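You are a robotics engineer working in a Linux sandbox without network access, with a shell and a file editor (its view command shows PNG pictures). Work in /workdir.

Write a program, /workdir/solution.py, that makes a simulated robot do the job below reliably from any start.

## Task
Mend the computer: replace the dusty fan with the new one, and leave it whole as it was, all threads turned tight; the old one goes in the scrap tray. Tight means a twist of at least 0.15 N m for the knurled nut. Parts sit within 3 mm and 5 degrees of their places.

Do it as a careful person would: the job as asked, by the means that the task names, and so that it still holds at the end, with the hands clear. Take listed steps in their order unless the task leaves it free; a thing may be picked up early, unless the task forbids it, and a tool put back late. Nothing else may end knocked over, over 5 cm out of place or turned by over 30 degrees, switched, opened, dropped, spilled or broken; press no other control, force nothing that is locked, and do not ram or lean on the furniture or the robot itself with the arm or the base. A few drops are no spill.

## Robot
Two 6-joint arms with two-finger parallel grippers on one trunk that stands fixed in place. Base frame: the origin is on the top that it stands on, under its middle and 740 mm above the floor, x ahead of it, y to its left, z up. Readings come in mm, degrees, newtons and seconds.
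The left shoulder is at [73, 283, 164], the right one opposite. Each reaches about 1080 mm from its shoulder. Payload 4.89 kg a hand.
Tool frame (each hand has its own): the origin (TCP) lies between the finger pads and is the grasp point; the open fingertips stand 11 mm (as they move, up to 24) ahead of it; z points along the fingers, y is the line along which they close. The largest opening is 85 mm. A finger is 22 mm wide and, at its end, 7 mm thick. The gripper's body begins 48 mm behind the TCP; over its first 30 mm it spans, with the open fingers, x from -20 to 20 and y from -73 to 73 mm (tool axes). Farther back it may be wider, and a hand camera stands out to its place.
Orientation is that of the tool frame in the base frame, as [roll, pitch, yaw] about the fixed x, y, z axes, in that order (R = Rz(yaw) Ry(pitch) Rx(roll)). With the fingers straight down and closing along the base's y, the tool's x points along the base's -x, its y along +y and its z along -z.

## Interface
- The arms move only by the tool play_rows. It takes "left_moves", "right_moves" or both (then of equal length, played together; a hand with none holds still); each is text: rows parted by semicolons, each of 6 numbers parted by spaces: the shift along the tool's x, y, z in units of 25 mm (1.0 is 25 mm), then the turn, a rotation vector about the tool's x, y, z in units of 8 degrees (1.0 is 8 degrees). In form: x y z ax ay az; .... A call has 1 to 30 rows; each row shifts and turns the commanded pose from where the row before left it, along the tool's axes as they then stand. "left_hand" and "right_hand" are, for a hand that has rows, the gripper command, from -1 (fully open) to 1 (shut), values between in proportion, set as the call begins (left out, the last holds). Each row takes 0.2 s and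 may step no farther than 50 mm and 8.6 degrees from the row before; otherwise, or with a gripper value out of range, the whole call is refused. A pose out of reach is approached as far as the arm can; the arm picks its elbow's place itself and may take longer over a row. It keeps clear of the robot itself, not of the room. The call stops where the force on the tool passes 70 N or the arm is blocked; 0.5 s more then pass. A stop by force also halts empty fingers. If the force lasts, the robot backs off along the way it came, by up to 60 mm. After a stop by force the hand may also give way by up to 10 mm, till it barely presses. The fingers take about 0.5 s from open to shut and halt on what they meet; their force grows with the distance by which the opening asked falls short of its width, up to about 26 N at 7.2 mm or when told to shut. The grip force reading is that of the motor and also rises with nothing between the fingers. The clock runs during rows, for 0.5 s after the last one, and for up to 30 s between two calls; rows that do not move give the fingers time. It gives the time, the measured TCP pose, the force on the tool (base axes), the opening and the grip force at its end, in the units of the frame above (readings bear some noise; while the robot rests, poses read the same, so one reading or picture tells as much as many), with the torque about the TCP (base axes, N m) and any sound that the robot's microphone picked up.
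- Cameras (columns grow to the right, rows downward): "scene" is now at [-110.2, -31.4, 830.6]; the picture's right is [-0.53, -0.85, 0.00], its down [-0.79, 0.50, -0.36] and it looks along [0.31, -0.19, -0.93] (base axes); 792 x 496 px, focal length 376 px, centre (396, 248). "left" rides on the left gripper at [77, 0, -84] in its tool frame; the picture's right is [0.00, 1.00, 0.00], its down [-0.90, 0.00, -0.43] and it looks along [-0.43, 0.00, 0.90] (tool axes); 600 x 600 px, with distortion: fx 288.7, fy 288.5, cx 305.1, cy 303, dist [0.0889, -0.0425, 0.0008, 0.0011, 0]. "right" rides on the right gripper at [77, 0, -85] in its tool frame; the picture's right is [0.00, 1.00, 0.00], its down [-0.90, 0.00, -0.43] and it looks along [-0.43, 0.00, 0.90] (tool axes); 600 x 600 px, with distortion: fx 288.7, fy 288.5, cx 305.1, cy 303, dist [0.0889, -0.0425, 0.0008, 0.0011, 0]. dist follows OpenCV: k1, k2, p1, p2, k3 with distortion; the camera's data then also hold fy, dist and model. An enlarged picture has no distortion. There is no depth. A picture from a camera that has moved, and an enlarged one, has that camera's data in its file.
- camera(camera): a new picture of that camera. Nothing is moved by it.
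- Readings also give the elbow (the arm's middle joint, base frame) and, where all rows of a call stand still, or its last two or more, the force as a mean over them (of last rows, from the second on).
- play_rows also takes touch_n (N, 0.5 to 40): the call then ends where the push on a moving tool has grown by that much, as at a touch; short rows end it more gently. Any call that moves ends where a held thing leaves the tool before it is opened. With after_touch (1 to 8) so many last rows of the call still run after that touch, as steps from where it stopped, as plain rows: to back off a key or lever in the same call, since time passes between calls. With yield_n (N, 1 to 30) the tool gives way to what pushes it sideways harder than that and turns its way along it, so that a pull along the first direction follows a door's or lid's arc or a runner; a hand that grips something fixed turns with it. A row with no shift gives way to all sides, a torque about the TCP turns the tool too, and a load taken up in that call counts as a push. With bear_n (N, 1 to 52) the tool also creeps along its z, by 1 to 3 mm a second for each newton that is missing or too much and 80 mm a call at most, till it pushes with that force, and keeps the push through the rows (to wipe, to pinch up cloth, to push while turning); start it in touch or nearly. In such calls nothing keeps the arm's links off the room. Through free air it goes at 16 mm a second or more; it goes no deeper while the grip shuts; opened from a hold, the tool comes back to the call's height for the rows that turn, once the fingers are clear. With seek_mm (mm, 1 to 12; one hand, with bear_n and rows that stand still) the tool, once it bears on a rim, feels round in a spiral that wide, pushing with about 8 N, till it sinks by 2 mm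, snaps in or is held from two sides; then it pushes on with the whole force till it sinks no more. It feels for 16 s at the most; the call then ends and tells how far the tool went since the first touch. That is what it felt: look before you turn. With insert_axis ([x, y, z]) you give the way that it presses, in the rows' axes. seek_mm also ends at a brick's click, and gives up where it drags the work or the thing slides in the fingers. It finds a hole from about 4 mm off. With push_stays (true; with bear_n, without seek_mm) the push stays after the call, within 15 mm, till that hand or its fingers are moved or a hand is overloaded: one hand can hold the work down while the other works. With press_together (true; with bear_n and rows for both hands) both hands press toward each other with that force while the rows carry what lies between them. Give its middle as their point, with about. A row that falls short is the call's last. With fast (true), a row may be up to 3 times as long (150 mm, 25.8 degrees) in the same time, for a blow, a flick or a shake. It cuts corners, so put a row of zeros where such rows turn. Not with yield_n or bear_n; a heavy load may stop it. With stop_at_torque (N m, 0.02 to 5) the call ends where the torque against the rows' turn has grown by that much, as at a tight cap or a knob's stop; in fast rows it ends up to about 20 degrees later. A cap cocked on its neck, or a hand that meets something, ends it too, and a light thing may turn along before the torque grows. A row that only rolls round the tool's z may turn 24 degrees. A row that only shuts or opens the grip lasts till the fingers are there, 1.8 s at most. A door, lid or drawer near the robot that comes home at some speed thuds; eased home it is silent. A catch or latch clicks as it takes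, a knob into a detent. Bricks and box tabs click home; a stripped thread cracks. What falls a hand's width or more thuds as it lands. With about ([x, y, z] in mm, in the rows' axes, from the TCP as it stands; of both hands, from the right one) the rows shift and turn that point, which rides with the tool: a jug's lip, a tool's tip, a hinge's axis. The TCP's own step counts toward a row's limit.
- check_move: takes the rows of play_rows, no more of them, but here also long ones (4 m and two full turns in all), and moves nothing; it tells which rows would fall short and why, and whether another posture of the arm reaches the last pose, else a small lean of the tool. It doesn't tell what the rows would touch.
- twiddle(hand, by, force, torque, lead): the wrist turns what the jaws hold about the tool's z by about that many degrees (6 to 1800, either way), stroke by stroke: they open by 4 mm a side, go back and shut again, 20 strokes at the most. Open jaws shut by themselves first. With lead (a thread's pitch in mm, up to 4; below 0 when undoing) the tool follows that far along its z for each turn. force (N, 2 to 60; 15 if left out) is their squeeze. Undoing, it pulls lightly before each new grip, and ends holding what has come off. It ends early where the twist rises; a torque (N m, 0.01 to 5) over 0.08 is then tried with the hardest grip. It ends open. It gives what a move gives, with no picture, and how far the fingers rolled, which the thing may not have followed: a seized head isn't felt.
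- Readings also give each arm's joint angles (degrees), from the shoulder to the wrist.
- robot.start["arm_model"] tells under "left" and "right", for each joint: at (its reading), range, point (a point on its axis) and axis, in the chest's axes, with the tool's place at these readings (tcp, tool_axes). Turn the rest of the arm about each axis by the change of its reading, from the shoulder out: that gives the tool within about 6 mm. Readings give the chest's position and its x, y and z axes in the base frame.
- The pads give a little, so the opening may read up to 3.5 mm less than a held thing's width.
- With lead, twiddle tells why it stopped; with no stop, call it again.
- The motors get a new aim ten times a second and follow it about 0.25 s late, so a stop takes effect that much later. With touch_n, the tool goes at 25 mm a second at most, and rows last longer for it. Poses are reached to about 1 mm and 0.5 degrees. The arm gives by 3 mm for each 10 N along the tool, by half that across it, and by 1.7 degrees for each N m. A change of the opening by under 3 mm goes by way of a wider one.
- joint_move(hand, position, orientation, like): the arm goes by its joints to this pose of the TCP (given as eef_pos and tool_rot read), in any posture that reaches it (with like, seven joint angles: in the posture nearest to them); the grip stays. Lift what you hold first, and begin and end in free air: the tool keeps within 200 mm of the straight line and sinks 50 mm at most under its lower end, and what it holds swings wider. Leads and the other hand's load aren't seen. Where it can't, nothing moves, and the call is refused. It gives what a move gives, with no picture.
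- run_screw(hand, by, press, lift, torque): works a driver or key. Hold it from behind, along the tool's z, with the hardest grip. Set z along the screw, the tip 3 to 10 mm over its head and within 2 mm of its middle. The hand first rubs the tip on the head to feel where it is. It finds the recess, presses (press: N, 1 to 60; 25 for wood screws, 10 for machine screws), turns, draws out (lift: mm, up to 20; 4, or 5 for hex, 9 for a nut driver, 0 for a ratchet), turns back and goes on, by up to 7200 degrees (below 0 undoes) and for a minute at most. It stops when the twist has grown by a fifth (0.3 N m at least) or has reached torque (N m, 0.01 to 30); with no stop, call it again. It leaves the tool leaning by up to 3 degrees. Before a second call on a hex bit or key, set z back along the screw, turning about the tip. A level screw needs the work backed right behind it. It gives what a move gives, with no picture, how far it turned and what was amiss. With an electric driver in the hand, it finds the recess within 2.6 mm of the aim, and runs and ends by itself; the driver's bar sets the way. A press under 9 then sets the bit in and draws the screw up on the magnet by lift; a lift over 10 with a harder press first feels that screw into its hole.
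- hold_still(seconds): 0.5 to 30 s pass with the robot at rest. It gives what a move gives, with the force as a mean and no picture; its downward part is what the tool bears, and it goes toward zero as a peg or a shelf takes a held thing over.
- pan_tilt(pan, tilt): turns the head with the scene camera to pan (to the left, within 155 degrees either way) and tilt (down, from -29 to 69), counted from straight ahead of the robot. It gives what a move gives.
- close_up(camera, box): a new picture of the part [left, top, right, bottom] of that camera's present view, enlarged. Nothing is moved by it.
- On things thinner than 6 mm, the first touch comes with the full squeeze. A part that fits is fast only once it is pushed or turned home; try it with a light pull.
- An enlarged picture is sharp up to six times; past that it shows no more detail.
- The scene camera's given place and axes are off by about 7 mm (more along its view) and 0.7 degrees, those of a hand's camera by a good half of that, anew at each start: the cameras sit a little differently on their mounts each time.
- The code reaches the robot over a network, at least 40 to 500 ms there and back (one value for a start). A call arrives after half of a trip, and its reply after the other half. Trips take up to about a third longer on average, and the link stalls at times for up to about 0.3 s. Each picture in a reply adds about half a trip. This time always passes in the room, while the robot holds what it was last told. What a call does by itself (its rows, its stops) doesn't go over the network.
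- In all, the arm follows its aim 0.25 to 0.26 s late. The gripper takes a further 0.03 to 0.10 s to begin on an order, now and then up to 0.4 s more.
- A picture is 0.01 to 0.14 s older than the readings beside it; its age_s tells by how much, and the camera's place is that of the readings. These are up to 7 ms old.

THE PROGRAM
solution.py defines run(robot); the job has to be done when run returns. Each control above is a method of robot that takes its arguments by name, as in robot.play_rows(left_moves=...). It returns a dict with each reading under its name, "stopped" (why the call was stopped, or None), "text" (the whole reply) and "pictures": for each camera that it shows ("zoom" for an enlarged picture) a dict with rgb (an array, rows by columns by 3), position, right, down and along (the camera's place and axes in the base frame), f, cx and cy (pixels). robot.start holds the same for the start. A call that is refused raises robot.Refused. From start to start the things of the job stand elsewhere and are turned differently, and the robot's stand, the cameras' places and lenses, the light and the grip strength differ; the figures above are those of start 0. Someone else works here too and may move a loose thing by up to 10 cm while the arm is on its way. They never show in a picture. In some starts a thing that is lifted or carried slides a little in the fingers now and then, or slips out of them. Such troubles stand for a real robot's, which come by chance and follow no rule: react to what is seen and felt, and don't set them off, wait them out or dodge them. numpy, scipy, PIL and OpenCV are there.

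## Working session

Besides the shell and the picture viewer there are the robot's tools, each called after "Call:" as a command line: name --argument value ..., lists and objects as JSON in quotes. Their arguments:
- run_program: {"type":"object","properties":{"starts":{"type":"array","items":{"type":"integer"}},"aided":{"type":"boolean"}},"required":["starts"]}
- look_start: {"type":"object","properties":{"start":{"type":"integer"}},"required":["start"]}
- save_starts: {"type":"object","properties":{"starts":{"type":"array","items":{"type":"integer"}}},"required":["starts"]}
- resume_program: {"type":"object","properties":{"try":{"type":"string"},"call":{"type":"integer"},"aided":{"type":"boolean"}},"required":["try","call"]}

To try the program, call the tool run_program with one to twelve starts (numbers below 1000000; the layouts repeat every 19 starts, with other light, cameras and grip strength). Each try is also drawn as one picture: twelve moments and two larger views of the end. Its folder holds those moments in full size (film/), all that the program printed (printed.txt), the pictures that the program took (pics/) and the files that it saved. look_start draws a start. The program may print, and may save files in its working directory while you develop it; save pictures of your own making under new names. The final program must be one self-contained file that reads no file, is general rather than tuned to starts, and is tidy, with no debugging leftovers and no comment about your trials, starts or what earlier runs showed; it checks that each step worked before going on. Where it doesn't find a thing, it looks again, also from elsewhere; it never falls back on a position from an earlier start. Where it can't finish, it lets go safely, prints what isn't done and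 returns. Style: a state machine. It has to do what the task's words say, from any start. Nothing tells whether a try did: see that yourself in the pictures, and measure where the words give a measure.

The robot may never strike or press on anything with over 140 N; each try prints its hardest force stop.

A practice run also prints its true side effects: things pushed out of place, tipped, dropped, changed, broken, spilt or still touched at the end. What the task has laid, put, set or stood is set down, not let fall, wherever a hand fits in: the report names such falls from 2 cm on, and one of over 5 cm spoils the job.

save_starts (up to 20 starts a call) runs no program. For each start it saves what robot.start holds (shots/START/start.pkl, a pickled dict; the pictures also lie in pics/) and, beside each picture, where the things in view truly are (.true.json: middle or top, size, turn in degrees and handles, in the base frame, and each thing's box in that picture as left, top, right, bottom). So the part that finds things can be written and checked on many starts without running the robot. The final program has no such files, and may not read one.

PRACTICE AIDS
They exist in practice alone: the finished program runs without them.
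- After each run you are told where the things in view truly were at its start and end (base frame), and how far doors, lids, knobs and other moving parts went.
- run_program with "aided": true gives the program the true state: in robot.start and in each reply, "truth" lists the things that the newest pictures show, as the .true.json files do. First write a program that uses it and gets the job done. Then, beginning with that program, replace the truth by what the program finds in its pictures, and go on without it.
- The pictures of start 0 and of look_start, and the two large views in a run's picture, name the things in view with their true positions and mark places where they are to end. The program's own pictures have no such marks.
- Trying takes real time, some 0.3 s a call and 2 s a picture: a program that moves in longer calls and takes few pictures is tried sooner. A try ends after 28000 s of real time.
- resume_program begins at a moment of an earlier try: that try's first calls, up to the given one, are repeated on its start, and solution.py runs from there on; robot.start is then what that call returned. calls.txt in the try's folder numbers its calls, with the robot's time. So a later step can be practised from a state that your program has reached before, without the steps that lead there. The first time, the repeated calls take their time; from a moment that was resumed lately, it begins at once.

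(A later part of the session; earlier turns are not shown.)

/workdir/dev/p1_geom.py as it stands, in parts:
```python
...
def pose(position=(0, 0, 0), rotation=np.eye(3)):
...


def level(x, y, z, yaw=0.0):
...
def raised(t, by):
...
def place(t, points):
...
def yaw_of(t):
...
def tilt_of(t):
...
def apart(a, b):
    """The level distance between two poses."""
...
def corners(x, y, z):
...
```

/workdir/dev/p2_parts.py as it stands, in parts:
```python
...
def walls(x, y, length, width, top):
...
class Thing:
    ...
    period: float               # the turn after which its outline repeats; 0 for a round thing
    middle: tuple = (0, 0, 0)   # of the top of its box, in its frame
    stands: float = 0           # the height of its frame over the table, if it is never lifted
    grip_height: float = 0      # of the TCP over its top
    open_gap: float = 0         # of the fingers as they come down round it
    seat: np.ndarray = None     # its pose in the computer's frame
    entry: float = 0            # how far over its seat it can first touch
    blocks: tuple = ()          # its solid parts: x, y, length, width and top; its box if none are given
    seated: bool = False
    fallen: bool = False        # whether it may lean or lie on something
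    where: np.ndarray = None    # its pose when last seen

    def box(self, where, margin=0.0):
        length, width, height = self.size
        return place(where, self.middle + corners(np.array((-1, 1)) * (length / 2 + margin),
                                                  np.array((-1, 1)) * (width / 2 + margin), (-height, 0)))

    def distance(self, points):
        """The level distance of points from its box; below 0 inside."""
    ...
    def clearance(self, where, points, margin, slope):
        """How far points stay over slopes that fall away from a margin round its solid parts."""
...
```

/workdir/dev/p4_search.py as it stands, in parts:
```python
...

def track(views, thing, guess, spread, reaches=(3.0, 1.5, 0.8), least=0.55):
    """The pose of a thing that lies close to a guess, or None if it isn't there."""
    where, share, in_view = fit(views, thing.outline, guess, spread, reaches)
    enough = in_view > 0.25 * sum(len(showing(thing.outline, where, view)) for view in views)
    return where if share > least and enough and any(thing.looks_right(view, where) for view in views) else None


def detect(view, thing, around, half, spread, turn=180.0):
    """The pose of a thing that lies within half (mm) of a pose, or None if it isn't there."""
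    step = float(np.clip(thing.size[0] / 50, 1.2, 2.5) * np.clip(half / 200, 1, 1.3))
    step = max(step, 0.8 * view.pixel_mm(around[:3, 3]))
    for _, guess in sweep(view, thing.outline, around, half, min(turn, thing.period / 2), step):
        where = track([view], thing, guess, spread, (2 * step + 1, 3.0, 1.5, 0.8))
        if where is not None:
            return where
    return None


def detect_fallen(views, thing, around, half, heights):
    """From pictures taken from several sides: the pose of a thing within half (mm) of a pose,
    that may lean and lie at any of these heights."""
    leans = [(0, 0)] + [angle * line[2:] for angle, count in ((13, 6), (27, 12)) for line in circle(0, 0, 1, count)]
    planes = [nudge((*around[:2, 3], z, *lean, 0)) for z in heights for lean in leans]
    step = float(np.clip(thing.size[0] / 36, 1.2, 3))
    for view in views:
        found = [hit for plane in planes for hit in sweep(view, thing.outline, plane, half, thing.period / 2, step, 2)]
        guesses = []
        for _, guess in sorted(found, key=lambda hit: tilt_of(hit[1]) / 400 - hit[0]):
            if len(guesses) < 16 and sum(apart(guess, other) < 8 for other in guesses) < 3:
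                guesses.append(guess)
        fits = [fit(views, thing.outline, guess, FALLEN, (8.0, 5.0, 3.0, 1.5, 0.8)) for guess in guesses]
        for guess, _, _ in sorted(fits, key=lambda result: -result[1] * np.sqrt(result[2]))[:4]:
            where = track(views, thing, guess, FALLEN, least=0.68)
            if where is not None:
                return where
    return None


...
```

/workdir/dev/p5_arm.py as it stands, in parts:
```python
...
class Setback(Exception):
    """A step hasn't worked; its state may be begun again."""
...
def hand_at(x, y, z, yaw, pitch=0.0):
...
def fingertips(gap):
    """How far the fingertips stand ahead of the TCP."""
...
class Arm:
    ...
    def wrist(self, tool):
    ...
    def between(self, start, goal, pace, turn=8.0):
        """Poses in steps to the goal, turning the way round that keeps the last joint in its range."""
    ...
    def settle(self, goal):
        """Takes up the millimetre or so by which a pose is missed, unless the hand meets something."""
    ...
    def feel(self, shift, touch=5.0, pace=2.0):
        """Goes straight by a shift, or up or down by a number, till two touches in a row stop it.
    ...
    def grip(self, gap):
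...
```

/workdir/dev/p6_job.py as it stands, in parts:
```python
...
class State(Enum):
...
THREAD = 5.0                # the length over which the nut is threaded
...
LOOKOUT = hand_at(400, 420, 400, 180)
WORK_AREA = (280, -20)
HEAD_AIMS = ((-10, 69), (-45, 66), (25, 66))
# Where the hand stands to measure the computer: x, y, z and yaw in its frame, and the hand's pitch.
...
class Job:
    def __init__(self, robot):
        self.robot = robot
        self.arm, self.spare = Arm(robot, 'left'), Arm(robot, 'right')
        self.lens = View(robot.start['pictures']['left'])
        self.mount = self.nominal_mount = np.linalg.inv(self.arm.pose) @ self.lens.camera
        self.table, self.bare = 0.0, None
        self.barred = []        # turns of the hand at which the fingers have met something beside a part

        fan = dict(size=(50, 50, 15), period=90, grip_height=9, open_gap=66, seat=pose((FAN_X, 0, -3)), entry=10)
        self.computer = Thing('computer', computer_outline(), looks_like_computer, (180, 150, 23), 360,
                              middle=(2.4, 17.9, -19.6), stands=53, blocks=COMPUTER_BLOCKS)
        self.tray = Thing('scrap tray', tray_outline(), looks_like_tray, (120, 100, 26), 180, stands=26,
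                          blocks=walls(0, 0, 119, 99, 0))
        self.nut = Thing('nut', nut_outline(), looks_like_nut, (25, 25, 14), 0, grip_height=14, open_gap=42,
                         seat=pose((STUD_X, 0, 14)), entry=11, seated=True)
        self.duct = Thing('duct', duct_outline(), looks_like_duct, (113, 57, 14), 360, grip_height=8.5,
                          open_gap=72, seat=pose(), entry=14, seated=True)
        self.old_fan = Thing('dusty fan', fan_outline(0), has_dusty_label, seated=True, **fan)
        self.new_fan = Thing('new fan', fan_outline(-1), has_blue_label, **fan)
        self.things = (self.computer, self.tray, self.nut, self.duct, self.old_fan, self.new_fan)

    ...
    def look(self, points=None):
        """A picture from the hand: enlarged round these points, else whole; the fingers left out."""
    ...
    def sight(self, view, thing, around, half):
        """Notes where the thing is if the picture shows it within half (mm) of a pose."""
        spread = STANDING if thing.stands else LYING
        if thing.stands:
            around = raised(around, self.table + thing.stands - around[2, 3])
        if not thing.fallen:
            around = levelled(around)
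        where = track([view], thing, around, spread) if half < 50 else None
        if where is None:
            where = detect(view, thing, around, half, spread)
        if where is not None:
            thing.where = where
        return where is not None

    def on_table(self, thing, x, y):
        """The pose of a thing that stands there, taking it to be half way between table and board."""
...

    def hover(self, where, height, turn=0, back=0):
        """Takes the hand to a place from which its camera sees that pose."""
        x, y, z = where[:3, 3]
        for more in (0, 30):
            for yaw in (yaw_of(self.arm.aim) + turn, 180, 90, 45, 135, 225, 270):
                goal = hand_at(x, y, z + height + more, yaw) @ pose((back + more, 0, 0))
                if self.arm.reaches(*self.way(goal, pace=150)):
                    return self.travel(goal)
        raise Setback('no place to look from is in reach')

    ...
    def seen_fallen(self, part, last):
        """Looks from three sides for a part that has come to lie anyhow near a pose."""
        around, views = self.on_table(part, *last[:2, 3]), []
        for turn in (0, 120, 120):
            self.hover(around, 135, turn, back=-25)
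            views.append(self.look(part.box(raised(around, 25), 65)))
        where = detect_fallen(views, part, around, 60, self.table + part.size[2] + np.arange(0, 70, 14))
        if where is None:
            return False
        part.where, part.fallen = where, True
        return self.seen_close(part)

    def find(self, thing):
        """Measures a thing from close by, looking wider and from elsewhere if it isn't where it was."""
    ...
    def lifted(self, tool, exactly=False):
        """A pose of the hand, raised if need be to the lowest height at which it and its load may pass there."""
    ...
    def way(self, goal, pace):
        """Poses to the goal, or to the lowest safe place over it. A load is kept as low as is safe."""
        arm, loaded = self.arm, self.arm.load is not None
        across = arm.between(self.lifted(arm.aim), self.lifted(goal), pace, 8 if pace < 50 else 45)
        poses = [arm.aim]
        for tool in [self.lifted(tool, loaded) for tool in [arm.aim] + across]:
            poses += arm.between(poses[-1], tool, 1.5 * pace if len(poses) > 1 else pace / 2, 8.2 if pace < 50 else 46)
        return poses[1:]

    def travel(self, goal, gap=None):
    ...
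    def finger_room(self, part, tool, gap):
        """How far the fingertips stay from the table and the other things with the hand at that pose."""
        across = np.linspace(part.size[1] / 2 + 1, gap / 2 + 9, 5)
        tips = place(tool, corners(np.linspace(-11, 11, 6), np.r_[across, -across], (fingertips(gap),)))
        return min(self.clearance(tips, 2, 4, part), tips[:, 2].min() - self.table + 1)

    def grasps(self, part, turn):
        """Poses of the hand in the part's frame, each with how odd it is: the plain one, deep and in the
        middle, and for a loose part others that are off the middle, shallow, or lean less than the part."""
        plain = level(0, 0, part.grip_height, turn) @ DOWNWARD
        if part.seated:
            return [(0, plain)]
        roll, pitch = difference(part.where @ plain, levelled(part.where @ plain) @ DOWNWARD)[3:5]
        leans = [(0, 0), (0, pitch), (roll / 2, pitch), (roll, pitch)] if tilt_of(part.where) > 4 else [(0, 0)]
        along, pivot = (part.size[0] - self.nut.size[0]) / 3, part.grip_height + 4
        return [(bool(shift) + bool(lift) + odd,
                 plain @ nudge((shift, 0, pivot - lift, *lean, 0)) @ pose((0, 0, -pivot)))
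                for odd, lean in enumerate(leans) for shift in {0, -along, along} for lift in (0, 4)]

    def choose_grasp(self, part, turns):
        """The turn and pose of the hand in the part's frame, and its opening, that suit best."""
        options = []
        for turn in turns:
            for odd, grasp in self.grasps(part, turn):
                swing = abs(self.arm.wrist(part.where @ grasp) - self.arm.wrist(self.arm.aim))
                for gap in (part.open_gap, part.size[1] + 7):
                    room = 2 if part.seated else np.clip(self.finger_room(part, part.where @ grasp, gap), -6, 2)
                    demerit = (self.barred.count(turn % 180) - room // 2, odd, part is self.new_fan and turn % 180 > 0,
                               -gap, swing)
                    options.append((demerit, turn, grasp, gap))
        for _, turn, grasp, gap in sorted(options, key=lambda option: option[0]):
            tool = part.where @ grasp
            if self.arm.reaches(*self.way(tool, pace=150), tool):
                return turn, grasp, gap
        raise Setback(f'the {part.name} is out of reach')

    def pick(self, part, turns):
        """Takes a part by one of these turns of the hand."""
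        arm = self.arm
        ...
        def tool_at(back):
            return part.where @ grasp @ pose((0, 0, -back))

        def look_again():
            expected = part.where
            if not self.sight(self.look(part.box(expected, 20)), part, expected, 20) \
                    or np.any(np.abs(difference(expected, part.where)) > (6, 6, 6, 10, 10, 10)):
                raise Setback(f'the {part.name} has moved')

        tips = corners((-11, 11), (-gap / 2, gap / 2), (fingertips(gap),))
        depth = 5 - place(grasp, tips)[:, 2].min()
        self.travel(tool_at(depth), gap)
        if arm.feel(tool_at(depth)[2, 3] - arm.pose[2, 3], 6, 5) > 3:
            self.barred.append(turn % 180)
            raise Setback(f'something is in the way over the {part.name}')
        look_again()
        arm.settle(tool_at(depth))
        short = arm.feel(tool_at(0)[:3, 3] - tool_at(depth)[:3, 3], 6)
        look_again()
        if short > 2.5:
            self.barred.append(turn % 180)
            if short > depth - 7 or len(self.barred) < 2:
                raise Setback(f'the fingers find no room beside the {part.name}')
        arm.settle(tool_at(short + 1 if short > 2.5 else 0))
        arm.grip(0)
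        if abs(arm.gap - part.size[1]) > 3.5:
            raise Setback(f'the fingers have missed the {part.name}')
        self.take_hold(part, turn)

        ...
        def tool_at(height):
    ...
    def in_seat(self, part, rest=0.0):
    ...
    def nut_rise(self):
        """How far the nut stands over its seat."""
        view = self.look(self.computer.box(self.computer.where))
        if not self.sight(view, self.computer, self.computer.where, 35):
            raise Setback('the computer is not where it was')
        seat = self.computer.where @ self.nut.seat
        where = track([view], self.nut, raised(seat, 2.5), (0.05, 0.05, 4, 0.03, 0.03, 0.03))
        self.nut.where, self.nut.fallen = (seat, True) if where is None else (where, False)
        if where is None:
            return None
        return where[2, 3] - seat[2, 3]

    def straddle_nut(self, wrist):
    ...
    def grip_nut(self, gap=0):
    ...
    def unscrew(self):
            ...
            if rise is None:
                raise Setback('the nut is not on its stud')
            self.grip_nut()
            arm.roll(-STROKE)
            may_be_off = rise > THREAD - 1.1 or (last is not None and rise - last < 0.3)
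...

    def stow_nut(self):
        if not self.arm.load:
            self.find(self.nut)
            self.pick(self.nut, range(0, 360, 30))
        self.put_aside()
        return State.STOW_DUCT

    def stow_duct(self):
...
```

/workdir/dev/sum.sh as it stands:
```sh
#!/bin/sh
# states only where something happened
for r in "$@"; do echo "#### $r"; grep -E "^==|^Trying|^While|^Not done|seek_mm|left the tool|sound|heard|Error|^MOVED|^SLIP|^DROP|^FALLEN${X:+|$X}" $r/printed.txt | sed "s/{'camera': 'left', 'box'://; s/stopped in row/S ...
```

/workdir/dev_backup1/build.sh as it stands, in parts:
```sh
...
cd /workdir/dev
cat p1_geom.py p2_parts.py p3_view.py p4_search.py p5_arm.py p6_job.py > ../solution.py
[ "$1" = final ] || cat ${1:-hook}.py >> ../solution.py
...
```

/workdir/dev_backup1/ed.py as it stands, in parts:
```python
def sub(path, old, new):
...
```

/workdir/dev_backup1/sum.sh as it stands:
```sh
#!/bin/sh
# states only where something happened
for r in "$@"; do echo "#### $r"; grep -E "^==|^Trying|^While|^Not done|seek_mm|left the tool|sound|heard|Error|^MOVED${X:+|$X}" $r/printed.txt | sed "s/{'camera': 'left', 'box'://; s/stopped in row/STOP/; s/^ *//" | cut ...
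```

View /tmp/m.png

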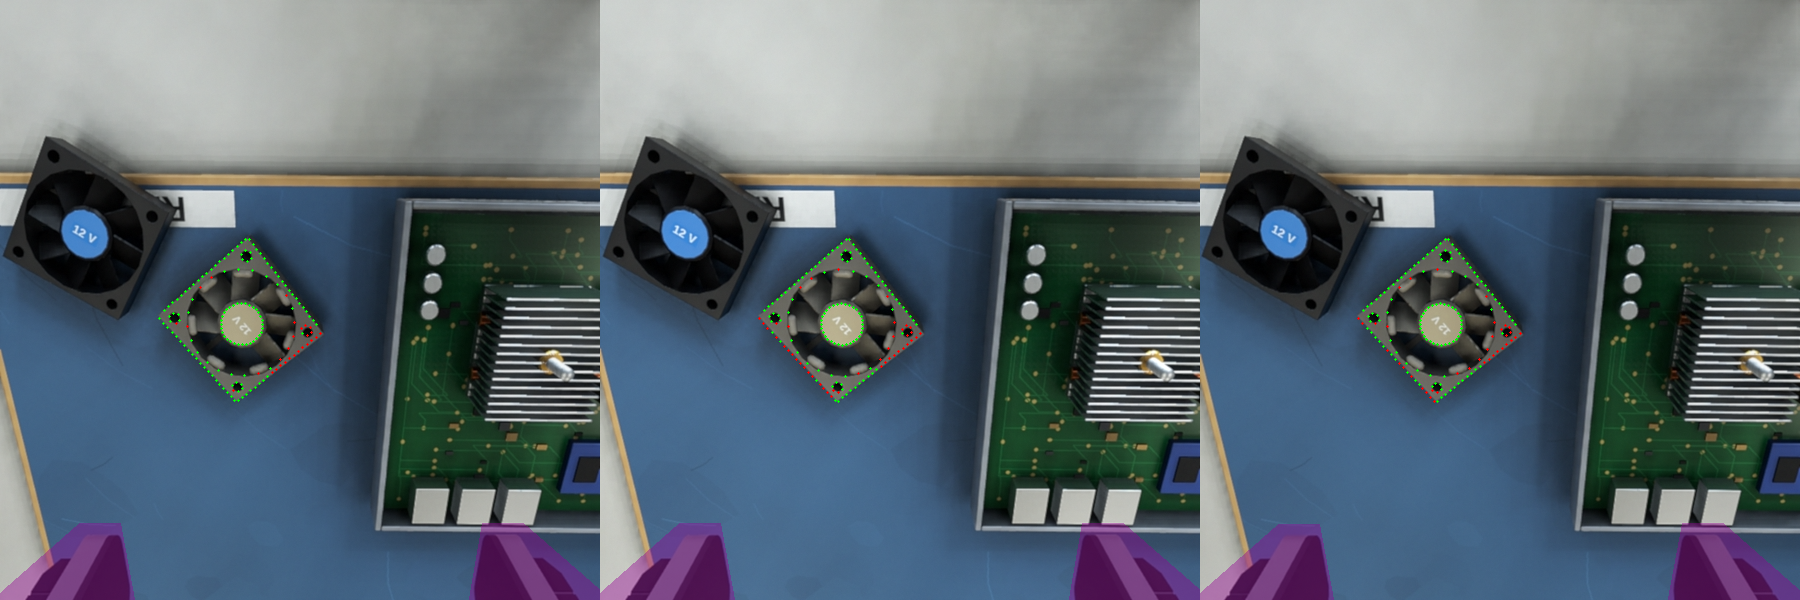

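```bash
cd /workdir/dev; cat > e2.py <<'E'
from ed import sub
sub('p2_parts.py', """    seated: bool = False
""", """    least_share: float = 0.62   # of its outline that has to lie on edges for it to count as seen
    seated: bool = False
""")
sub('p4_search.py', """def track(views, thing, guess, spread, reaches=(3.0, 1.5, 0.8), least=0.55):""",
"""def track(views, thing, guess, spread, reaches=(3.0, 1.5, 0.8), stricter=0.0):""")
sub('p4_search.py', """    return where if share > least and enough and any(thing.looks_right(view, where) for view in views) else None
""", """    matches = enough and share > thing.least_share + stricter
    return where if matches and any(thing.looks_right(view, where) for view in views) else None
""")
sub('p4_search.py', "FALLEN, least=0.68)", "FALLEN, stricter=0.06)")
sub('p6_job.py', """                          blocks=walls(0, 0, 119, 99, 0))""", """                          blocks=walls(0, 0, 119, 99, 0), least_share=0.52)""")
sub('p6_job.py', """WORK_AREA = (280, -20)
""", """WORK_AREA = (280, -20)      # the middle of the part of the table that is searched
WORK_ZONE = (150, 0, 330)   # the circle, in the computer's frame, in which the hand may go low
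""")
sub('p6_job.py', """        if where is not None:
            thing.where = where
        return where is not None
""", """        if where is None or apart(where, self.computer.where @ level(*WORK_ZONE[:2], 0)) > WORK_ZONE[2]:
            return False
        thing.where = where
        return True
""")
sub('p6_job.py', """    def hover(self, where, height, turn=0, back=0):
        \"\"\"Takes the hand to a place from which its camera sees that pose.\"\"\"
        x, y, z = where[:3, 3]
        for more in (0, 30):
            for yaw in (yaw_of(self.arm.aim) + turn, 180, 90, 45, 135, 225, 270):
                goal = hand_at(x, y, z + height + more, yaw) @ pose((back + more, 0, 0))
""", """    def hover(self, where, height, yaw=None, back=0):
        \"\"\"Takes the hand to a place from which its camera sees that pose, as near to that yaw as it can.\"\"\"
        x, y, z = where[:3, 3]
        yaw = yaw_of(self.arm.aim) if yaw is None else yaw
        for more in (0, 30):
            for turn in sorted(range(-150, 181, 30), key=abs):
                goal = hand_at(x, y, z + height + more, yaw + turn) @ pose((back + more, 0, 0))
""")
sub('p6_job.py', """        around, views = self.on_table(part, *last[:2, 3]), []
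        for turn in (0, 120, 120):
            self.hover(around, 135, turn, back=-25)
            views.append(self.look(part.box(raised(around, 25), 65)))
""", """        around, views = self.on_table(part, *last[:2, 3]), []
        for yaw in yaw_of(self.arm.aim) + np.array((0, 120, 240)):
            self.hover(around, 135, yaw, back=-25)
            views.append(self.look(part.box(raised(around, 25), 65)))
        if self.computer.distance(around[:3, 3]) < 40:
            self.sight(self.look(), self.computer, self.computer.where, 35)
""")
sub('p6_job.py', """        \"\"\"Poses to the goal, or to the lowest safe place over it. A load is kept as low as is safe.\"\"\"
        arm, loaded = self.arm, self.arm.load is not None
        across = arm.between(self.lifted(arm.aim), self.lifted(goal), pace, 8 if pace < 50 else 45)
        poses = [arm.aim]
        for tool in [self.lifted(tool, loaded) for tool in [arm.aim] + across]:
""", """        \"\"\"Poses to the goal, or to the lowest safe place over it. A load is kept as low as is safe;
        an empty hand that comes from high up stays there till it is over the goal.\"\"\"
        arm, loaded = self.arm, self.arm.load is not None
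        start, end = self.lifted(arm.aim), self.lifted(goal)
        over = end if loaded or start[2, 3] < 250 else raised(end, max(0, start[2, 3] - end[2, 3]))
        across = arm.between(start, over, pace, 8 if pace < 50 else 45) + [end] * (over is not end)
        poses = [arm.aim]
        for tool in [self.lifted(tool, loaded) for tool in [arm.aim] + across]:
""")
sub('p6_job.py', """        self.barred = []        # turns of the hand at which the fingers have met something beside a part
""", """        self.barred = []        # poses of the hand at which the fingers have failed to get hold of a part
""")
sub('p6_job.py', """        \"\"\"How far the fingertips stay from the table and the other things with the hand at that pose.\"\"\"
        across = np.linspace(part.size[1] / 2 + 1, gap / 2 + 9, 5)
        tips = place(tool, corners(np.linspace(-11, 11, 6), np.r_[across, -across], (fingertips(gap),)))
        return min(self.clearance(tips, 2, 4, part), tips[:, 2].min() - self.table + 1)
""", """        \"\"\"How far the fingers stay from the table and the other things with the hand at that pose.\"\"\"
        tip = fingertips(gap)
        side = np.r_[np.linspace((part.size[1] / 2 + 1, tip), (gap / 2 + 9, tip), 5),
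                     np.linspace((gap / 2 + 9, tip), (gap / 2 + 20, tip - 38), 9), [(60, -35), (75, -48)]]
        points = place(tool, [(x, sign * y, z) for x in np.linspace(-11, 11, 6) for sign in (-1, 1) for y, z in side])
        return min(self.clearance(points, 2, 4, part), points[:, 2].min() - self.table + 1)
""")
sub('p6_job.py', """        leans = [(0, 0), (0, pitch), (roll / 2, pitch), (roll, pitch)] if tilt_of(part.where) > 4 else [(0, 0)]
""", """        roll = np.clip(roll, -450 / part.size[1], 450 / part.size[1])   # till one pad sits 8 mm over the other
        leans = [(0, 0), (0, pitch), (roll, pitch)] if tilt_of(part.where) > 4 else [(0, 0)]
""")
sub('p6_job.py', """                swing = abs(self.arm.wrist(part.where @ grasp) - self.arm.wrist(self.arm.aim))
                for gap in (part.open_gap, part.size[1] + 7):
                    room = 2 if part.seated else np.clip(self.finger_room(part, part.where @ grasp, gap), -6, 2)
                    demerit = (self.barred.count(turn % 180) - room // 2, odd, part is self.new_fan and turn % 180 > 0,
                               -gap, swing)
""", """                tool = part.where @ grasp
                swing = abs(self.arm.wrist(tool) - self.arm.wrist(self.arm.aim))
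                tried = sum(apart(tool, other) < 8 and abs(tool[:3, 1] @ other[:3, 1]) > 0.9 for other in self.barred)
                for gap in (part.open_gap, part.size[1] + 7):
                    room = 2 if part.seated else np.clip(self.finger_room(part, tool, gap), -10, 2)
                    demerit = (2 * tried - room // 2, odd, part is self.new_fan and turn % 180 > 0, -gap, swing)
""")
sub('p6_job.py', """        depth = 5 - place(grasp, tips)[:, 2].min()
        self.travel(tool_at(depth), gap)
        if arm.feel(tool_at(depth)[2, 3] - arm.pose[2, 3], 6, 5) > 3:
            self.barred.append(turn % 180)
            raise Setback(f'something is in the way over the {part.name}')
        look_again()
        arm.settle(tool_at(depth))
        short = arm.feel(tool_at(0)[:3, 3] - tool_at(depth)[:3, 3], 6)
        look_again()
        if short > 2.5:
            self.barred.append(turn % 180)
            if short > depth - 7 or len(self.barred) < 2:
                raise Setback(f'the fingers find no room beside the {part.name}')
        arm.settle(tool_at(short + 1 if short > 2.5 else 0))
        arm.grip(0)
        if abs(arm.gap - part.size[1]) > 3.5:
            raise Setback(f'the fingers have missed the {part.name}')
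""", """        def give_up(why):
            self.barred.append(tool_at(0))
            raise Setback(f'{why} the {part.name}')

        tips = corners((-11, 11), (-gap / 2, gap / 2), (fingertips(gap),))
        depth, touch = 5 - place(grasp, tips)[:, 2].min(), 3 if part.fallen else 6
        self.travel(tool_at(depth), gap)
        if arm.feel(tool_at(depth)[2, 3] - arm.pose[2, 3], touch, 5) > 3:
            give_up('something is in the way over')
        look_again()
        arm.settle(tool_at(depth))
        short = arm.feel(tool_at(0)[:3, 3] - tool_at(depth)[:3, 3], touch)
        look_again()
        if short > 2.5 and (short > depth - 7 or not self.barred):
            give_up('the fingers find no room beside')
        arm.settle(tool_at(short + 1 if short > 2.5 else 0))
        arm.grip(0)
        if abs(arm.gap - part.size[1]) > 3.5:
            give_up('the fingers have missed')
""")
sub('p6_job.py', """        tips = corners((-11, 11), (-gap / 2, gap / 2), (fingertips(gap),))
        def give_up""", """        def give_up""")
sub('p6_job.py', """        self.nut.where, self.nut.fallen = (seat, True) if where is None else (where, False)
        if where is None:
            return None
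        return where[2, 3] - seat[2, 3]
""", """        if where is None:
            self.nut.where, self.nut.seated, self.nut.fallen = seat, False, True
            return None
        self.nut.where, self.nut.fallen = where, False
        return where[2, 3] - seat[2, 3]
""")
sub('p6_job.py', """                raise Setback('the nut is not on its stud')
            self.grip_nut()
""", """                raise Setback('the nut is not on its stud', State.STOW_NUT)
            self.grip_nut()
""")
sub('p6_job.py', """            self.find(self.nut)
            self.pick(self.nut, range(0, 360, 30))
""", """            self.find(self.nut)
            if self.in_seat(self.nut, THREAD):
                return State.UNSCREW
            self.pick(self.nut, range(0, 360, 30))
""")
E
python3 e2.py && ./build.sh && sed -n '/def pick/,/def take_hold/p' p6_job.py
```

```text
1451 ../solution.py
    def pick(self, part, turns):
        """Takes a part by one of these turns of the hand."""
        arm = self.arm
        turn, grasp, gap = self.choose_grasp(part, turns)

        def tool_at(back):
            return part.where @ grasp @ pose((0, 0, -back))

        def look_again():
            expected = part.where
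            if not self.sight(self.look(part.box(expected, 20)), part, expected, 20) \
                    or np.any(np.abs(difference(expected, part.where)) > (6, 6, 6, 10, 10, 10)):
                raise Setback(f'the {part.name} has moved')

        def give_up(why):
            self.barred.append(tool_at(0))
            raise Setback(f'{why} the {part.name}')

        tips = corners((-11, 11), (-gap / 2, gap / 2), (fingertips(gap),))
        depth, touch = 5 - place(grasp, tips)[:, 2].min(), 3 if part.fallen else 6
        self.travel(tool_at(depth), gap)
        if arm.feel(tool_at(depth)[2, 3] - arm.pose[2, 3], touch, 5) > 3:
            give_up('something is in the way over')
        look_again()
        arm.settle(tool_at(depth))
        short = arm.feel(tool_at(0)[:3, 3] - tool_at(depth)[:3, 3], touch)
        look_again()
        if short > 2.5 and (short > depth - 7 or not self.barred):
            give_up('the fingers find no room beside')
        arm.settle(tool_at(short + 1 if short > 2.5 else 0))
        arm.grip(0)
        if abs(arm.gap - part.size[1]) > 3.5:
            give_up('the fingers have missed')
        self.take_hold(part, turn)

    def take_hold(self, part, turn):
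```

Call:
run_program --starts '[100,101,102,103,112,117]' --aided true

```text
start 100: the program ran to its end; ended at 1176 s after 721 calls; force stops 0; side effects: none; picture: runs/026_start100/film.png
truly, at the start (base frame, mm): fan middle [219.0, -97.0, 18.0], turned 5.0 degrees; air duct middle [146.0, 132.0, 46.0], turned -90.0 degrees; knurled nut middle [146.0, 100.0, 60.0], turned -90.0 degrees; dusty fan middle [146.0, 160.0, 43.0], turned -90.0 degrees; scrap tray top [151.0, -223.0, 4.0], turned -83.0 degrees; computer leaflet middle [506.0, 515.0, 133.0], turned -90.0 degrees; vice jaw middle [740.0, 199.0, 130.0], slid to -0.0 (shut 0.0, open 80.0); vice screw bar middle [740.0, 125.0, 106.0], turned to 0.0 degrees (shut 0.0, open 200.0)
truly, at the end (base frame, mm): fan middle [144.0, 163.0, 43.0], turned -92.0 degrees; air duct middle [143.0, 135.0, 46.0], turned -92.0 degrees; knurled nut middle [142.0, 103.0, 60.0], turned -32.0 degrees; dusty fan middle [150.0, -223.0, 12.0], turned -143.0 degrees; scrap tray top [151.0, -223.0, 4.0], turned -83.0 degrees; computer leaflet middle [506.0, 515.0, 133.0], turned -90.0 degrees; red patch lead middle [270.0, 530.0, 2.0]
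truly, parts that move: vice jaw slides from 0 (shut) to 80 (open) mm: -0 at the start, -0 to -0 on the way, -0 at the end; vice screw bar turns from 0 (shut) to 200 (open) degrees: 0 at the start, 0 to 0 on the way, 0 at the end

start 101: the program ran to its end; ended at 389 s after 246 calls; force stops 0; side effects: none; picture: runs/026_start101/film.png
truly, at the start (base frame, mm): fan middle [171.0, -65.0, 18.0], turned 149.0 degrees; air duct middle [196.0, 82.0, 46.0], turned -90.0 degrees; knurled nut middle [196.0, 50.0, 60.0], turned -90.0 degrees; dusty fan middle [196.0, 110.0, 43.0], turned -90.0 degrees; vice jaw middle [790.0, 149.0, 130.0], slid to -0.0 (shut 0.0, open 80.0); vice screw bar middle [790.0, 75.0, 106.0], turned to 0.0 degrees (shut 0.0, open 200.0); computer leaflet middle [544.0, 474.0, 133.0], turned -90.0 degrees
truly, at the end (base frame, mm): fan middle [171.0, -65.0, 18.0], turned 149.0 degrees; air duct middle [196.0, 82.0, 46.0], turned -90.0 degrees; knurled nut middle [196.0, 50.0, 61.0], turned -151.0 degrees; dusty fan middle [196.0, 110.0, 43.0], turned -90.0 degrees; scrap tray top [190.0, -287.0, 4.0], turned -100.0 degrees; computer leaflet middle [544.0, 474.0, 133.0], turned -90.0 degrees; red patch lead middle [320.0, 480.0, 2.0]; yellow patch lead middle [320.0, 544.0, 2.0]; black patch lead middle [320.0, 608.0, 2.0]
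truly, parts that move: vice jaw slides from 0 (shut) to 80 (open) mm: -0 at the start, -0 to -0 on the way, -0 at the end; vice screw bar turns from 0 (shut) to 200 (open) degrees: 0 at the start, 0 to 0 on the way, 0 at the end

start 102: the program ran to its end; ended at 605 s after 369 calls; force stops 0; side effects: none; picture: runs/026_start102/film.png
truly, at the start (base frame, mm): fan middle [240.0, -27.0, 18.0], turned -9.0 degrees; air duct middle [196.0, 132.0, 46.0], turned -90.0 degrees; knurled nut middle [196.0, 100.0, 60.0], turned -90.0 degrees; dusty fan middle [196.0, 160.0, 43.0], turned -90.0 degrees; scrap tray top [194.0, -225.0, 4.0], turned -91.0 degrees; computer leaflet middle [556.0, 515.0, 133.0], turned -90.0 degrees; vice screw bar middle [790.0, 125.0, 106.0], turned to 0.0 degrees (shut 0.0, open 200.0); vice jaw middle [790.0, 199.0, 130.0], slid to -0.0 (shut 0.0, open 80.0); red patch lead middle [320.0, 530.0, 2.0]
truly, at the end (base frame, mm): fan middle [240.0, -27.0, 18.0], turned -9.0 degrees; air duct middle [191.0, 140.0, 46.0], turned -82.0 degrees; knurled nut middle [236.0, 114.0, 35.0], turned -64.0 degrees; dusty fan middle [187.0, 168.0, 43.0], turned -82.0 degrees; scrap tray top [194.0, -225.0, 4.0], turned -91.0 degrees; computer leaflet middle [556.0, 515.0, 133.0], turned -90.0 degrees; red patch lead middle [320.0, 530.0, 2.0]; yellow patch lead middle [320.0, 594.0, 2.0]
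truly, parts that move: vice screw bar turns from 0 (shut) to 200 (open) degrees: 0 at the start, 0 to 0 on the way, 0 at the end; vice jaw slides from 0 (shut) to 80 (open) mm: -0 at the start, -0 to -0 on the way, -0 at the end

start 103: the program ran to its end; ended at 477 s after 275 calls; force stops 0; side effects: none; picture: runs/026_start103/film.png
truly, at the start (base frame, mm): fan middle [244.0, -111.0, 18.0], turned 135.0 degrees; air duct middle [196.0, 132.0, 46.0], turned -90.0 degrees; knurled nut middle [196.0, 100.0, 60.0], turned -90.0 degrees; dusty fan middle [196.0, 160.0, 43.0], turned -90.0 degrees; scrap tray top [193.0, -222.0, 4.0], turned -90.0 degrees; computer leaflet middle [547.0, 530.0, 133.0], turned -90.0 degrees; vice jaw middle [790.0, 200.0, 130.0], slid to -0.0 (shut 0.0, open 80.0); red patch lead middle [320.0, 530.0, 2.0]; vice screw bar middle [790.0, 125.0, 106.0], turned to 0.0 degrees (shut 0.0, open 200.0); yellow patch lead middle [320.0, 594.0, 2.0]
truly, at the end (base frame, mm): fan middle [244.0, -111.0, 18.0], turned 135.0 degrees; air duct middle [255.0, 100.0, 35.0], turned -92.0 degrees; knurled nut middle [428.0, 132.0, 7.0], turned 150.0 degrees; dusty fan middle [190.0, 160.0, 43.0], turned -93.0 degrees; scrap tray top [193.0, -222.0, 4.0], turned -90.0 degrees; computer leaflet middle [547.0, 530.0, 133.0], turned -90.0 degrees; red patch lead middle [320.0, 530.0, 2.0]; yellow patch lead middle [320.0, 594.0, 2.0]
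truly, parts that move: vice jaw slides from 0 (shut) to 80 (open) mm: -0 at the start, -0 to -0 on the way, -0 at the end; vice screw bar turns from 0 (shut) to 200 (open) degrees: 0 at the start, 0 to 0 on the way, 0 at the end

start 112: the program ran to its end; ended at 735 s after 520 calls; force stops 0; side effects: none; picture: runs/026_start112/film.png
truly, at the start (base frame, mm): fan middle [70.0, -147.0, 8.0], turned 64.0 degrees; air duct middle [196.0, 32.0, 46.0], turned -90.0 degrees; knurled nut middle [196.0, 0.0, 60.0], turned -90.0 degrees; dusty fan middle [196.0, 60.0, 43.0], turned -90.0 degrees; vice jaw middle [790.0, 100.0, 130.0], slid to -0.0 (shut 0.0, open 80.0); repair board middle [249.0, -30.0, 5.0], turned -90.0 degrees; vice screw bar middle [790.0, 25.0, 106.0], turned to 0.0 degrees (shut 0.0, open 200.0); class computer middle [214.0, 30.0, 37.0], turned -90.0 degrees; computer leaflet middle [556.0, 415.0, 133.0], turned -90.0 degrees
truly, at the end (base frame, mm): fan middle [195.0, 61.0, 43.0], turned -91.0 degrees; air duct middle [194.0, 32.0, 46.0], turned -91.0 degrees; knurled nut middle [194.0, 0.0, 60.0], turned 111.0 degrees; dusty fan middle [168.0, -330.0, 12.0], turned -146.0 degrees; scrap tray top [165.0, -330.0, 4.0], turned -87.0 degrees; computer leaflet middle [556.0, 415.0, 133.0], turned -90.0 degrees; red patch lead middle [320.0, 430.0, 2.0]; yellow patch lead middle [320.0, 494.0, 2.0]; black patch lead middle [320.0, 558.0, 2.0]
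truly, parts that move: vice jaw slides from 0 (shut) to 80 (open) mm: -0 at the start, -0 to -0 on the way, -0 at the end; vice screw bar turns from 0 (shut) to 200 (open) degrees: 0 at the start, 0 to 0 on the way, 0 at the end

start 117: the program ran to its end; ended at 989 s after 713 calls; force stops 0; side effects: none; picture: runs/026_start117/film.png
truly, at the start (base frame, mm): fan middle [151.0, -183.0, 18.0], turned 59.0 degrees; air duct middle [196.0, 32.0, 46.0], turned -90.0 degrees; knurled nut middle [196.0, 0.0, 60.0], turned -90.0 degrees; dusty fan middle [196.0, 60.0, 43.0], turned -90.0 degrees; vice jaw middle [790.0, 99.0, 130.0], slid to -0.0 (shut 0.0, open 80.0); vice screw bar middle [790.0, 25.0, 106.0], turned to 0.0 degrees (shut 0.0, open 200.0); computer leaflet middle [549.0, 408.0, 133.0], turned -90.0 degrees
truly, at the end (base frame, mm): fan middle [195.0, 60.0, 43.0], turned -91.0 degrees; air duct middle [196.0, 33.0, 46.0], turned -91.0 degrees; knurled nut middle [194.0, 1.0, 60.0], turned 41.0 degrees; dusty fan middle [184.0, -332.0, 12.0], turned -142.0 degrees; scrap tray top [183.0, -333.0, 4.0], turned -82.0 degrees; computer leaflet middle [549.0, 408.0, 133.0], turned -90.0 degrees; red patch lead middle [320.0, 430.0, 2.0]; yellow patch lead middle [320.0, 494.0, 2.0]; black patch lead middle [320.0, 558.0, 2.0]
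truly, parts that move: vice jaw slides from 0 (shut) to 80 (open) mm: -0 at the start, -0 to -0 on the way, -0 at the end; vice screw bar turns from 0 (shut) to 200 (open) degrees: 0 at the start, 0 to 0 on the way, 0 at the end
```

```bash
cd /workdir; W=170 N=45 dev/sum.sh runs/026_start*
```

```text
#### runs/026_start100
STOW_NUT: DROP nut at [32.6 -0.3 32.2]
STOW_NUT: FALLEN nut [144.4 101.1  72.3] yaw 4.0 tilt 1.2 | true ([144.0, 101.0, 65.0], 143.0, 0) [32.5 -0.3 11.5] 6s
UNSCREW: Trying to unscrew the nut: the nut is not on its stud.
STOW_NUT: FALLEN nut [144.1 101.4  71.9] yaw 1.2 tilt 1.9 | true ([144.0, 101.0, 65.0], 144.0, 0) [32.6  0.4 11.4] 7s
STOW_NUT: DROP nut at [33.  58.  18.3]
STOW_NUT: FALLEN nut [198.5 112.1  36.6] yaw 5.6 tilt 32.2 | true ([202.0, 111.0, 31.0], -176.0, 34) [ 22.3  58.8 -22.7] 6s
STOW_NUT: Trying to put the nut aside: the fingers find no room beside the nut.
STOW_NUT: FALLEN nut [198.6 112.2  37.5] yaw 4.7 tilt 33.8 | true ([202.0, 111.0, 31.0], -176.0, 34) [ 22.5  58.5 -22.7] 7s
STOW_DUCT: DROP duct at [14.  24.  32.4]
STOW_DUCT: FALLEN duct [181.5 117.4  52.1] yaw -102.1 tilt 29.8 | true ([178.0, 118.0, 45.0], -102.0, 29) [15.7 34.6 -8.8] 19s
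STOW_DUCT: DROP duct at [16.6 37.3 20.4]
STOW_DUCT: FALLEN duct [185.5 116.1  52.1] yaw -97.7 tilt 29.8 | true ([182.0, 117.0, 45.0], -98.0, 29) [16.6 38.7 -8.8] 16s
SCRAP_FAN: DROP dusty fan at [30.4  1.6 33.2]
SCRAP_FAN: FALLEN dusty fan None | true ([162.0, 67.0, 47.0], -91.0, 45) [67.2 19.8 -6.7] 43s
SCRAP_FAN: Trying to put the dusty fan in the scrap tray: the dusty fan is nowhere to be seen.
SCRAP_FAN: FALLEN dusty fan None | true ([162.0, 67.0, 47.0], -91.0, 45) [67.1 19.6 -6.7] 41s
SCRAP_FAN: Trying to put the dusty fan in the scrap tray: the dusty fan is nowhere to be seen.
SCRAP_FAN: FALLEN dusty fan [162.   61.9  52.7] yaw -0.3 tilt 45.3 | true ([162.0, 67.0, 47.0], -91.0, 45) [67.5 19.7 -6.9] 37s
FIT_FAN: DROP new fan at [151.9  56.4  -4.6]
FIT_FAN: FALLEN new fan [196.6 -16.7  24.9] yaw -4.7 tilt 0.5 | true ([197.0, -17.0, 18.0], 85.0, 0) [150.6  56.7 -35.5] 14s
#### runs/026_start101
UNSCREW: Trying to unscrew the nut: the nut is not on its stud.
STOW_NUT: FALLEN nut [196.2  49.9  67. ] yaw 5.1 tilt 0.3 | true ([196.0, 50.0, 60.0], -90.0, 0) [32.1  0.   6.3] 7s
UNSCREW: Trying to unscrew the nut: the nut is not on its stud.
STOW_NUT: FALLEN nut [196.   50.   66.8] yaw -3.1 tilt 0.3 | true ([196.0, 50.0, 60.0], -90.0, 0) [32.4  0.7  6.3] 6s
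UNSCREW: Trying to unscrew the nut: the nut is not on its stud.
STOW_NUT: FALLEN nut [195.7  49.9  67.6] yaw -0.1 tilt 1.4 | true ([196.0, 50.0, 61.0], -151.0, 0) [32.4  0.3  7.3] 7s
UNSCREW: Trying to unscrew the nut: the nut is not on its stud.
STOW_NUT: FALLEN nut [196.   49.9  67.4] yaw 1.5 tilt 0.1 | true ([196.0, 50.0, 61.0], -151.0, 0) [32.2  0.3  7.5] 6s
UNSCREW: Trying to unscrew the nut: the nut is not on its stud.
STOW_NUT: FALLEN nut [195.9  50.   67.9] yaw 0.7 tilt 0.2 | true ([196.0, 50.0, 61.0], -151.0, 0) [32.5  0.3  7.3] 7s
UNSCREW: Trying to unscrew the nut: the nut is not on its stud.
STOW_NUT: FALLEN nut [195.8  49.8  68.1] yaw -5.5 tilt 0.8 | true ([196.0, 50.0, 61.0], -151.0, 0) [32.3  0.3  7.4] 6s
UNSCREW: Trying to unscrew the nut: the nut is not on its stud.
STOW_NUT: FALLEN nut [195.7  49.9  67.4] yaw 1.8 tilt 2.0 | true ([196.0, 50.0, 61.0], -151.0, 0) [32.4  0.5  7.4] 5s
UNSCREW: Trying to unscrew the nut: the nut is not on its stud.
STOW_NUT: FALLEN nut [195.9  49.8  67.2] yaw 3.3 tilt 1.1 | true ([196.0, 50.0, 61.0], -151.0, 0) [32.1  0.7  7.5] 5s
STOW_NUT: Not done: unscrew the nut; put the nut aside; put the duct aside; put the dusty fan in the scrap tray; fit the new fan; fit the duct; set the nut on its stud; run the nut
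#### runs/026_start102
STOW_NUT: DROP nut at [32.6  0.1 33.2]
STOW_NUT: FALLEN nut [194.3 102.7  71.1] yaw 1.9 tilt 1.1 | true ([194.0, 102.0, 65.0], 152.0, 0) [33.2 -0.5 12.6] 6s
STOW_NUT: DROP nut at [30.6 57.6 21.6]
STOW_NUT: FALLEN nut None | true ([236.0, 114.0, 35.0], -64.0, 123) [ 33.3  41.3 -17.5] 20s
STOW_NUT: Trying to put the nut aside: the nut is nowhere to be seen.
STOW_NUT: FALLEN nut None | true ([236.0, 114.0, 35.0], -64.0, 123) [ 33.2  41.7 -17.4] 17s
STOW_NUT: Trying to put the nut aside: the nut is nowhere to be seen.
STOW_NUT: FALLEN nut None | true ([236.0, 114.0, 35.0], -64.0, 123) [ 33.2  41.6 -17.5] 17s
STOW_NUT: Trying to put the nut aside: the nut is nowhere to be seen.
STOW_NUT: FALLEN nut None | true ([236.0, 114.0, 35.0], -64.0, 123) [ 33.1  41.6 -17.3] 17s
STOW_NUT: Trying to put the nut aside: the nut is nowhere to be seen.
STOW_NUT: FALLEN nut None | true ([236.0, 114.0, 35.0], -64.0, 123) [ 33.2  41.6 -17.4] 20s
STOW_NUT: Trying to put the nut aside: the nut is nowhere to be seen.
STOW_NUT: FALLEN nut None | true ([236.0, 114.0, 35.0], -64.0, 123) [ 33.3  41.5 -17.5] 18s
STOW_NUT: Trying to put the nut aside: the nut is nowhere to be seen.
STOW_NUT: Not done: put the nut aside; put the duct aside; put the dusty fan in the scrap tray; fit the new fan; fit the duct; set the nut on its stud; run the nut down; tighten th
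#### runs/026_start103
STOW_DUCT: DROP duct at [30.2 67.7 16.2]
STOW_DUCT: FALLEN duct [261.1 101.   41.7] yaw -90.6 tilt 6.2 | true ([262.0, 101.0, 35.0], -91.0, 6) [ 31.5  67.9 -18.2] 17s
STOW_DUCT: Trying to put the duct aside: something is in the way over the duct.
STOW_DUCT: FALLEN duct [261.3 100.7  42. ] yaw -90.6 tilt 6.3 | true ([261.0, 101.0, 35.0], -91.0, 6) [ 31.5  66.9 -18.2] 17s
STOW_DUCT: Trying to put the duct aside: something is in the way over the duct.
STOW_DUCT: FALLEN duct [261.1 101.   42.3] yaw -90.6 tilt 6.4 | true ([261.0, 101.0, 35.0], -91.0, 6) [ 31.8  66.4 -18.1] 15s
STOW_DUCT: Trying to put the duct aside: the fingers find no room beside the duct.
STOW_DUCT: FALLEN duct [257.9 100.   41.9] yaw -91.2 tilt 6.2 | true ([258.0, 101.0, 35.0], -91.0, 6) [ 31.8  63.4 -18.1] 13s
STOW_DUCT: Trying to put the duct aside: something is in the way over the duct.
STOW_DUCT: FALLEN duct [257.8 100.   42. ] yaw -91.2 tilt 6.7 | true ([258.0, 101.0, 35.0], -91.0, 6) [ 31.8  63.4 -18.1] 12s
STOW_DUCT: Trying to put the duct aside: something is in the way over the duct.
STOW_DUCT: FALLEN duct [258. 100.  42.] yaw -91.2 tilt 6.2 | true ([258.0, 101.0, 35.0], -91.0, 6) [ 31.8  63.4 -18.1] 18s
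STOW_DUCT: Trying to put the duct aside: the fingers find no room beside the duct.
STOW_DUCT: FALLEN duct [254.1  99.3  42.3] yaw -91.6 tilt 7.1 | true ([255.0, 100.0, 35.0], -92.0, 7) [ 32.9  60.4 -18.1] 18s
STOW_DUCT: Trying to put the duct aside: something is in the way over the duct.
STOW_DUCT: Not done: put the duct aside; put the dusty fan in the scrap tray; fit the new fan; fit the duct; set the nut on its stud; run the nut down; tighten the nut; look the wor
#### runs/026_start112
SCRAP_FAN: DROP dusty fan at [-28.1   0.3  13.3]
SCRAP_FAN: FALLEN dusty fan [195.1  60.8  50. ] yaw -0.9 tilt 0.2 | true ([195.0, 61.0, 43.0], -91.0, 0) [-28.   -0.  -10.7] 16s
FIT_FAN: DROP new fan at [ 45.5 -40.4  28.5]
FIT_FAN: FALLEN new fan [ 92.  -19.3  15.2] yaw -4.4 tilt 0.5 | true ([92.0, -19.0, 8.0], 176.0, 0) [  53.5 -102.2  -45.9] 30s
FIT_DUCT: DROP duct at [ 49.3 103.2   1.3]
FIT_DUCT: FALLEN duct [302.3 -22.5  35.4] yaw -104.9 tilt 26.9 | true ([299.0, -22.0, 29.0], -105.0, 26) [ 53.7 104.9 -24.6] 18s
FIT_DUCT: DROP duct at [41.8 84.   9. ]
FIT_DUCT: FALLEN duct [278.7 -10.9  45. ] yaw -102.8 tilt 14.4 | true ([277.0, -10.0, 38.0], -103.0, 15) [ 42.1  82.8 -15.8] 18s
FIT_NUT: DROP nut at [ -0.8 218.1 -32.3]
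FIT_NUT: FALLEN nut [413.3  31.   14.4] yaw -3.2 tilt 0.9 | true ([413.0, 31.0, 7.0], 141.0, 0) [ -1.  218.2 -46.9] 6s
#### runs/026_start117
STOW_DUCT: DROP duct at [ 0.6  0.3 -0.2]
STOW_DUCT: DROP duct at [ 0.4  1.  23. ]
STOW_DUCT: FALLEN duct [195.1  33.5  53.6] yaw -91.1 tilt 0.3 | true ([195.0, 33.0, 46.0], -91.0, 0) [-0.2  0.1 -7.4] 18s
SCRAP_FAN: DROP dusty fan at [ 1.4 -0.7 34.2]
SCRAP_FAN: FALLEN dusty fan [192.2  47.2  58.2] yaw -15.9 tilt 16.6 | true ([192.0, 45.0, 51.0], -107.0, 17) [-12.2  -3.4  -2.2] 16s
FIT_FAN: DROP new fan at [154.  -30.2  -4.1]
FIT_FAN: FALLEN new fan [ 162.4 -119.9   25.2] yaw 21.8 tilt 0.7 | true ([162.0, -120.0, 18.0], 112.0, 0) [153.5 -30.2 -35.2] 13s
FIT_NUT: DROP nut at [16.8 99.   2. ]
FIT_NUT: FALLEN nut [322.4  13.7  18.8] yaw 5.0 tilt 3.9 | true ([322.0, 14.0, 17.0], 38.0, 180) [ 17.5 127.1 -36.1] 7s
RUN_NUT: Trying to run the nut down: the nut is not on its stud.
FIT_NUT: FALLEN nut [193.5   2.6  61.7] yaw 4.4 tilt 32.9 | true ([194.0, 0.0, 60.0], 39.0, 180) [32.8 -0.4  6.8] 5s
FIT_NUT: Trying to set the nut on its stud: the nut has moved.
FIT_NUT: FALLEN nut [195.1  -1.9  61.7] yaw 6.9 tilt 30.9 | true ([194.0, 0.0, 60.0], 39.0, 180) [32.8 -0.4  6.7] 6s
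FIT_NUT: Trying to set the nut on its stud: something is in the way over the nut.
FIT_NUT: FALLEN nut [194.6   0.6  62.4] yaw -2.0 tilt 6.7 | true ([194.0, 1.0, 60.0], 39.0, 180) [32.  -0.3  6.5] 7s
FIT_NUT: DROP nut at [33.1 -0.2 17. ]
FIT_NUT: #400 t=668 rows3 {'left_hand': 1.0} -> [197.1, -0.3, 91.5] [-177.4, 6.2, 28.4] F[0.0, -0.2, 1.1] Tz-0.01 gap 0.2 j6 -101 ['STOP 3 (left hand): the held thing left the too
FIT_NUT: FALLEN nut [191.9  -1.   62.4] yaw -5.4 tilt 34.4 | true ([194.0, 0.0, 60.0], 45.0, 180) [33.5 -0.2  6.8] 5s
RUN_NUT: Trying to run the nut down: the nut is not on its stud.
FIT_NUT: FALLEN nut [194.5   2.9  61.8] yaw -0.1 tilt 34.4 | true ([195.0, 0.0, 60.0], 39.0, 180) [33.1  0.7  6.8] 6s
FIT_NUT: #511 t=833 rows3 {'bear_n': 8, 'seek_mm': 4} -> [194.3, 2.5, 77.4] [-179.8, 0.5, 89.4] F[-0.2, -0.5, 0.2] Tz0.00 gap 24.4 j6 -36 ['the left tool went since the first touc
RUN_NUT: Trying to run the nut down: the nut is not on its stud.
FIT_NUT: FALLEN nut [193.8   3.7  61.6] yaw 1.7 tilt 33.2 | true ([194.0, 1.0, 60.0], 41.0, 180) [32.2 -0.3  6.9] 6s
FIT_NUT: Trying to set the nut on its stud: the nut has moved.
FIT_NUT: FALLEN nut [195.5  -1.1  61.8] yaw 0.2 tilt 31.8 | true ([194.0, 1.0, 60.0], 41.0, 180) [31.9 -0.4  6.7] 5s
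FIT_NUT: Trying to set the nut on its stud: the nut has moved.
FIT_NUT: FALLEN nut [195.3  -1.1  61.7] yaw 5.6 tilt 32.7 | true ([194.0, 1.0, 60.0], 41.0, 180) [32.1 -0.4  6.7] 6s
FIT_NUT: Trying to set the nut on its stud: the nut has moved.
FIT_NUT: FALLEN nut [195.5  -0.9  61.8] yaw 6.2 tilt 32.4 | true ([194.0, 1.0, 60.0], 41.0, 180) [32.  -0.5  6.5] 6s
FIT_NUT: Trying to set the nut on its stud: the nut has moved.
FIT_NUT: Not done: set the nut on its stud; run the nut down; tighten the nut; look the work over.
```

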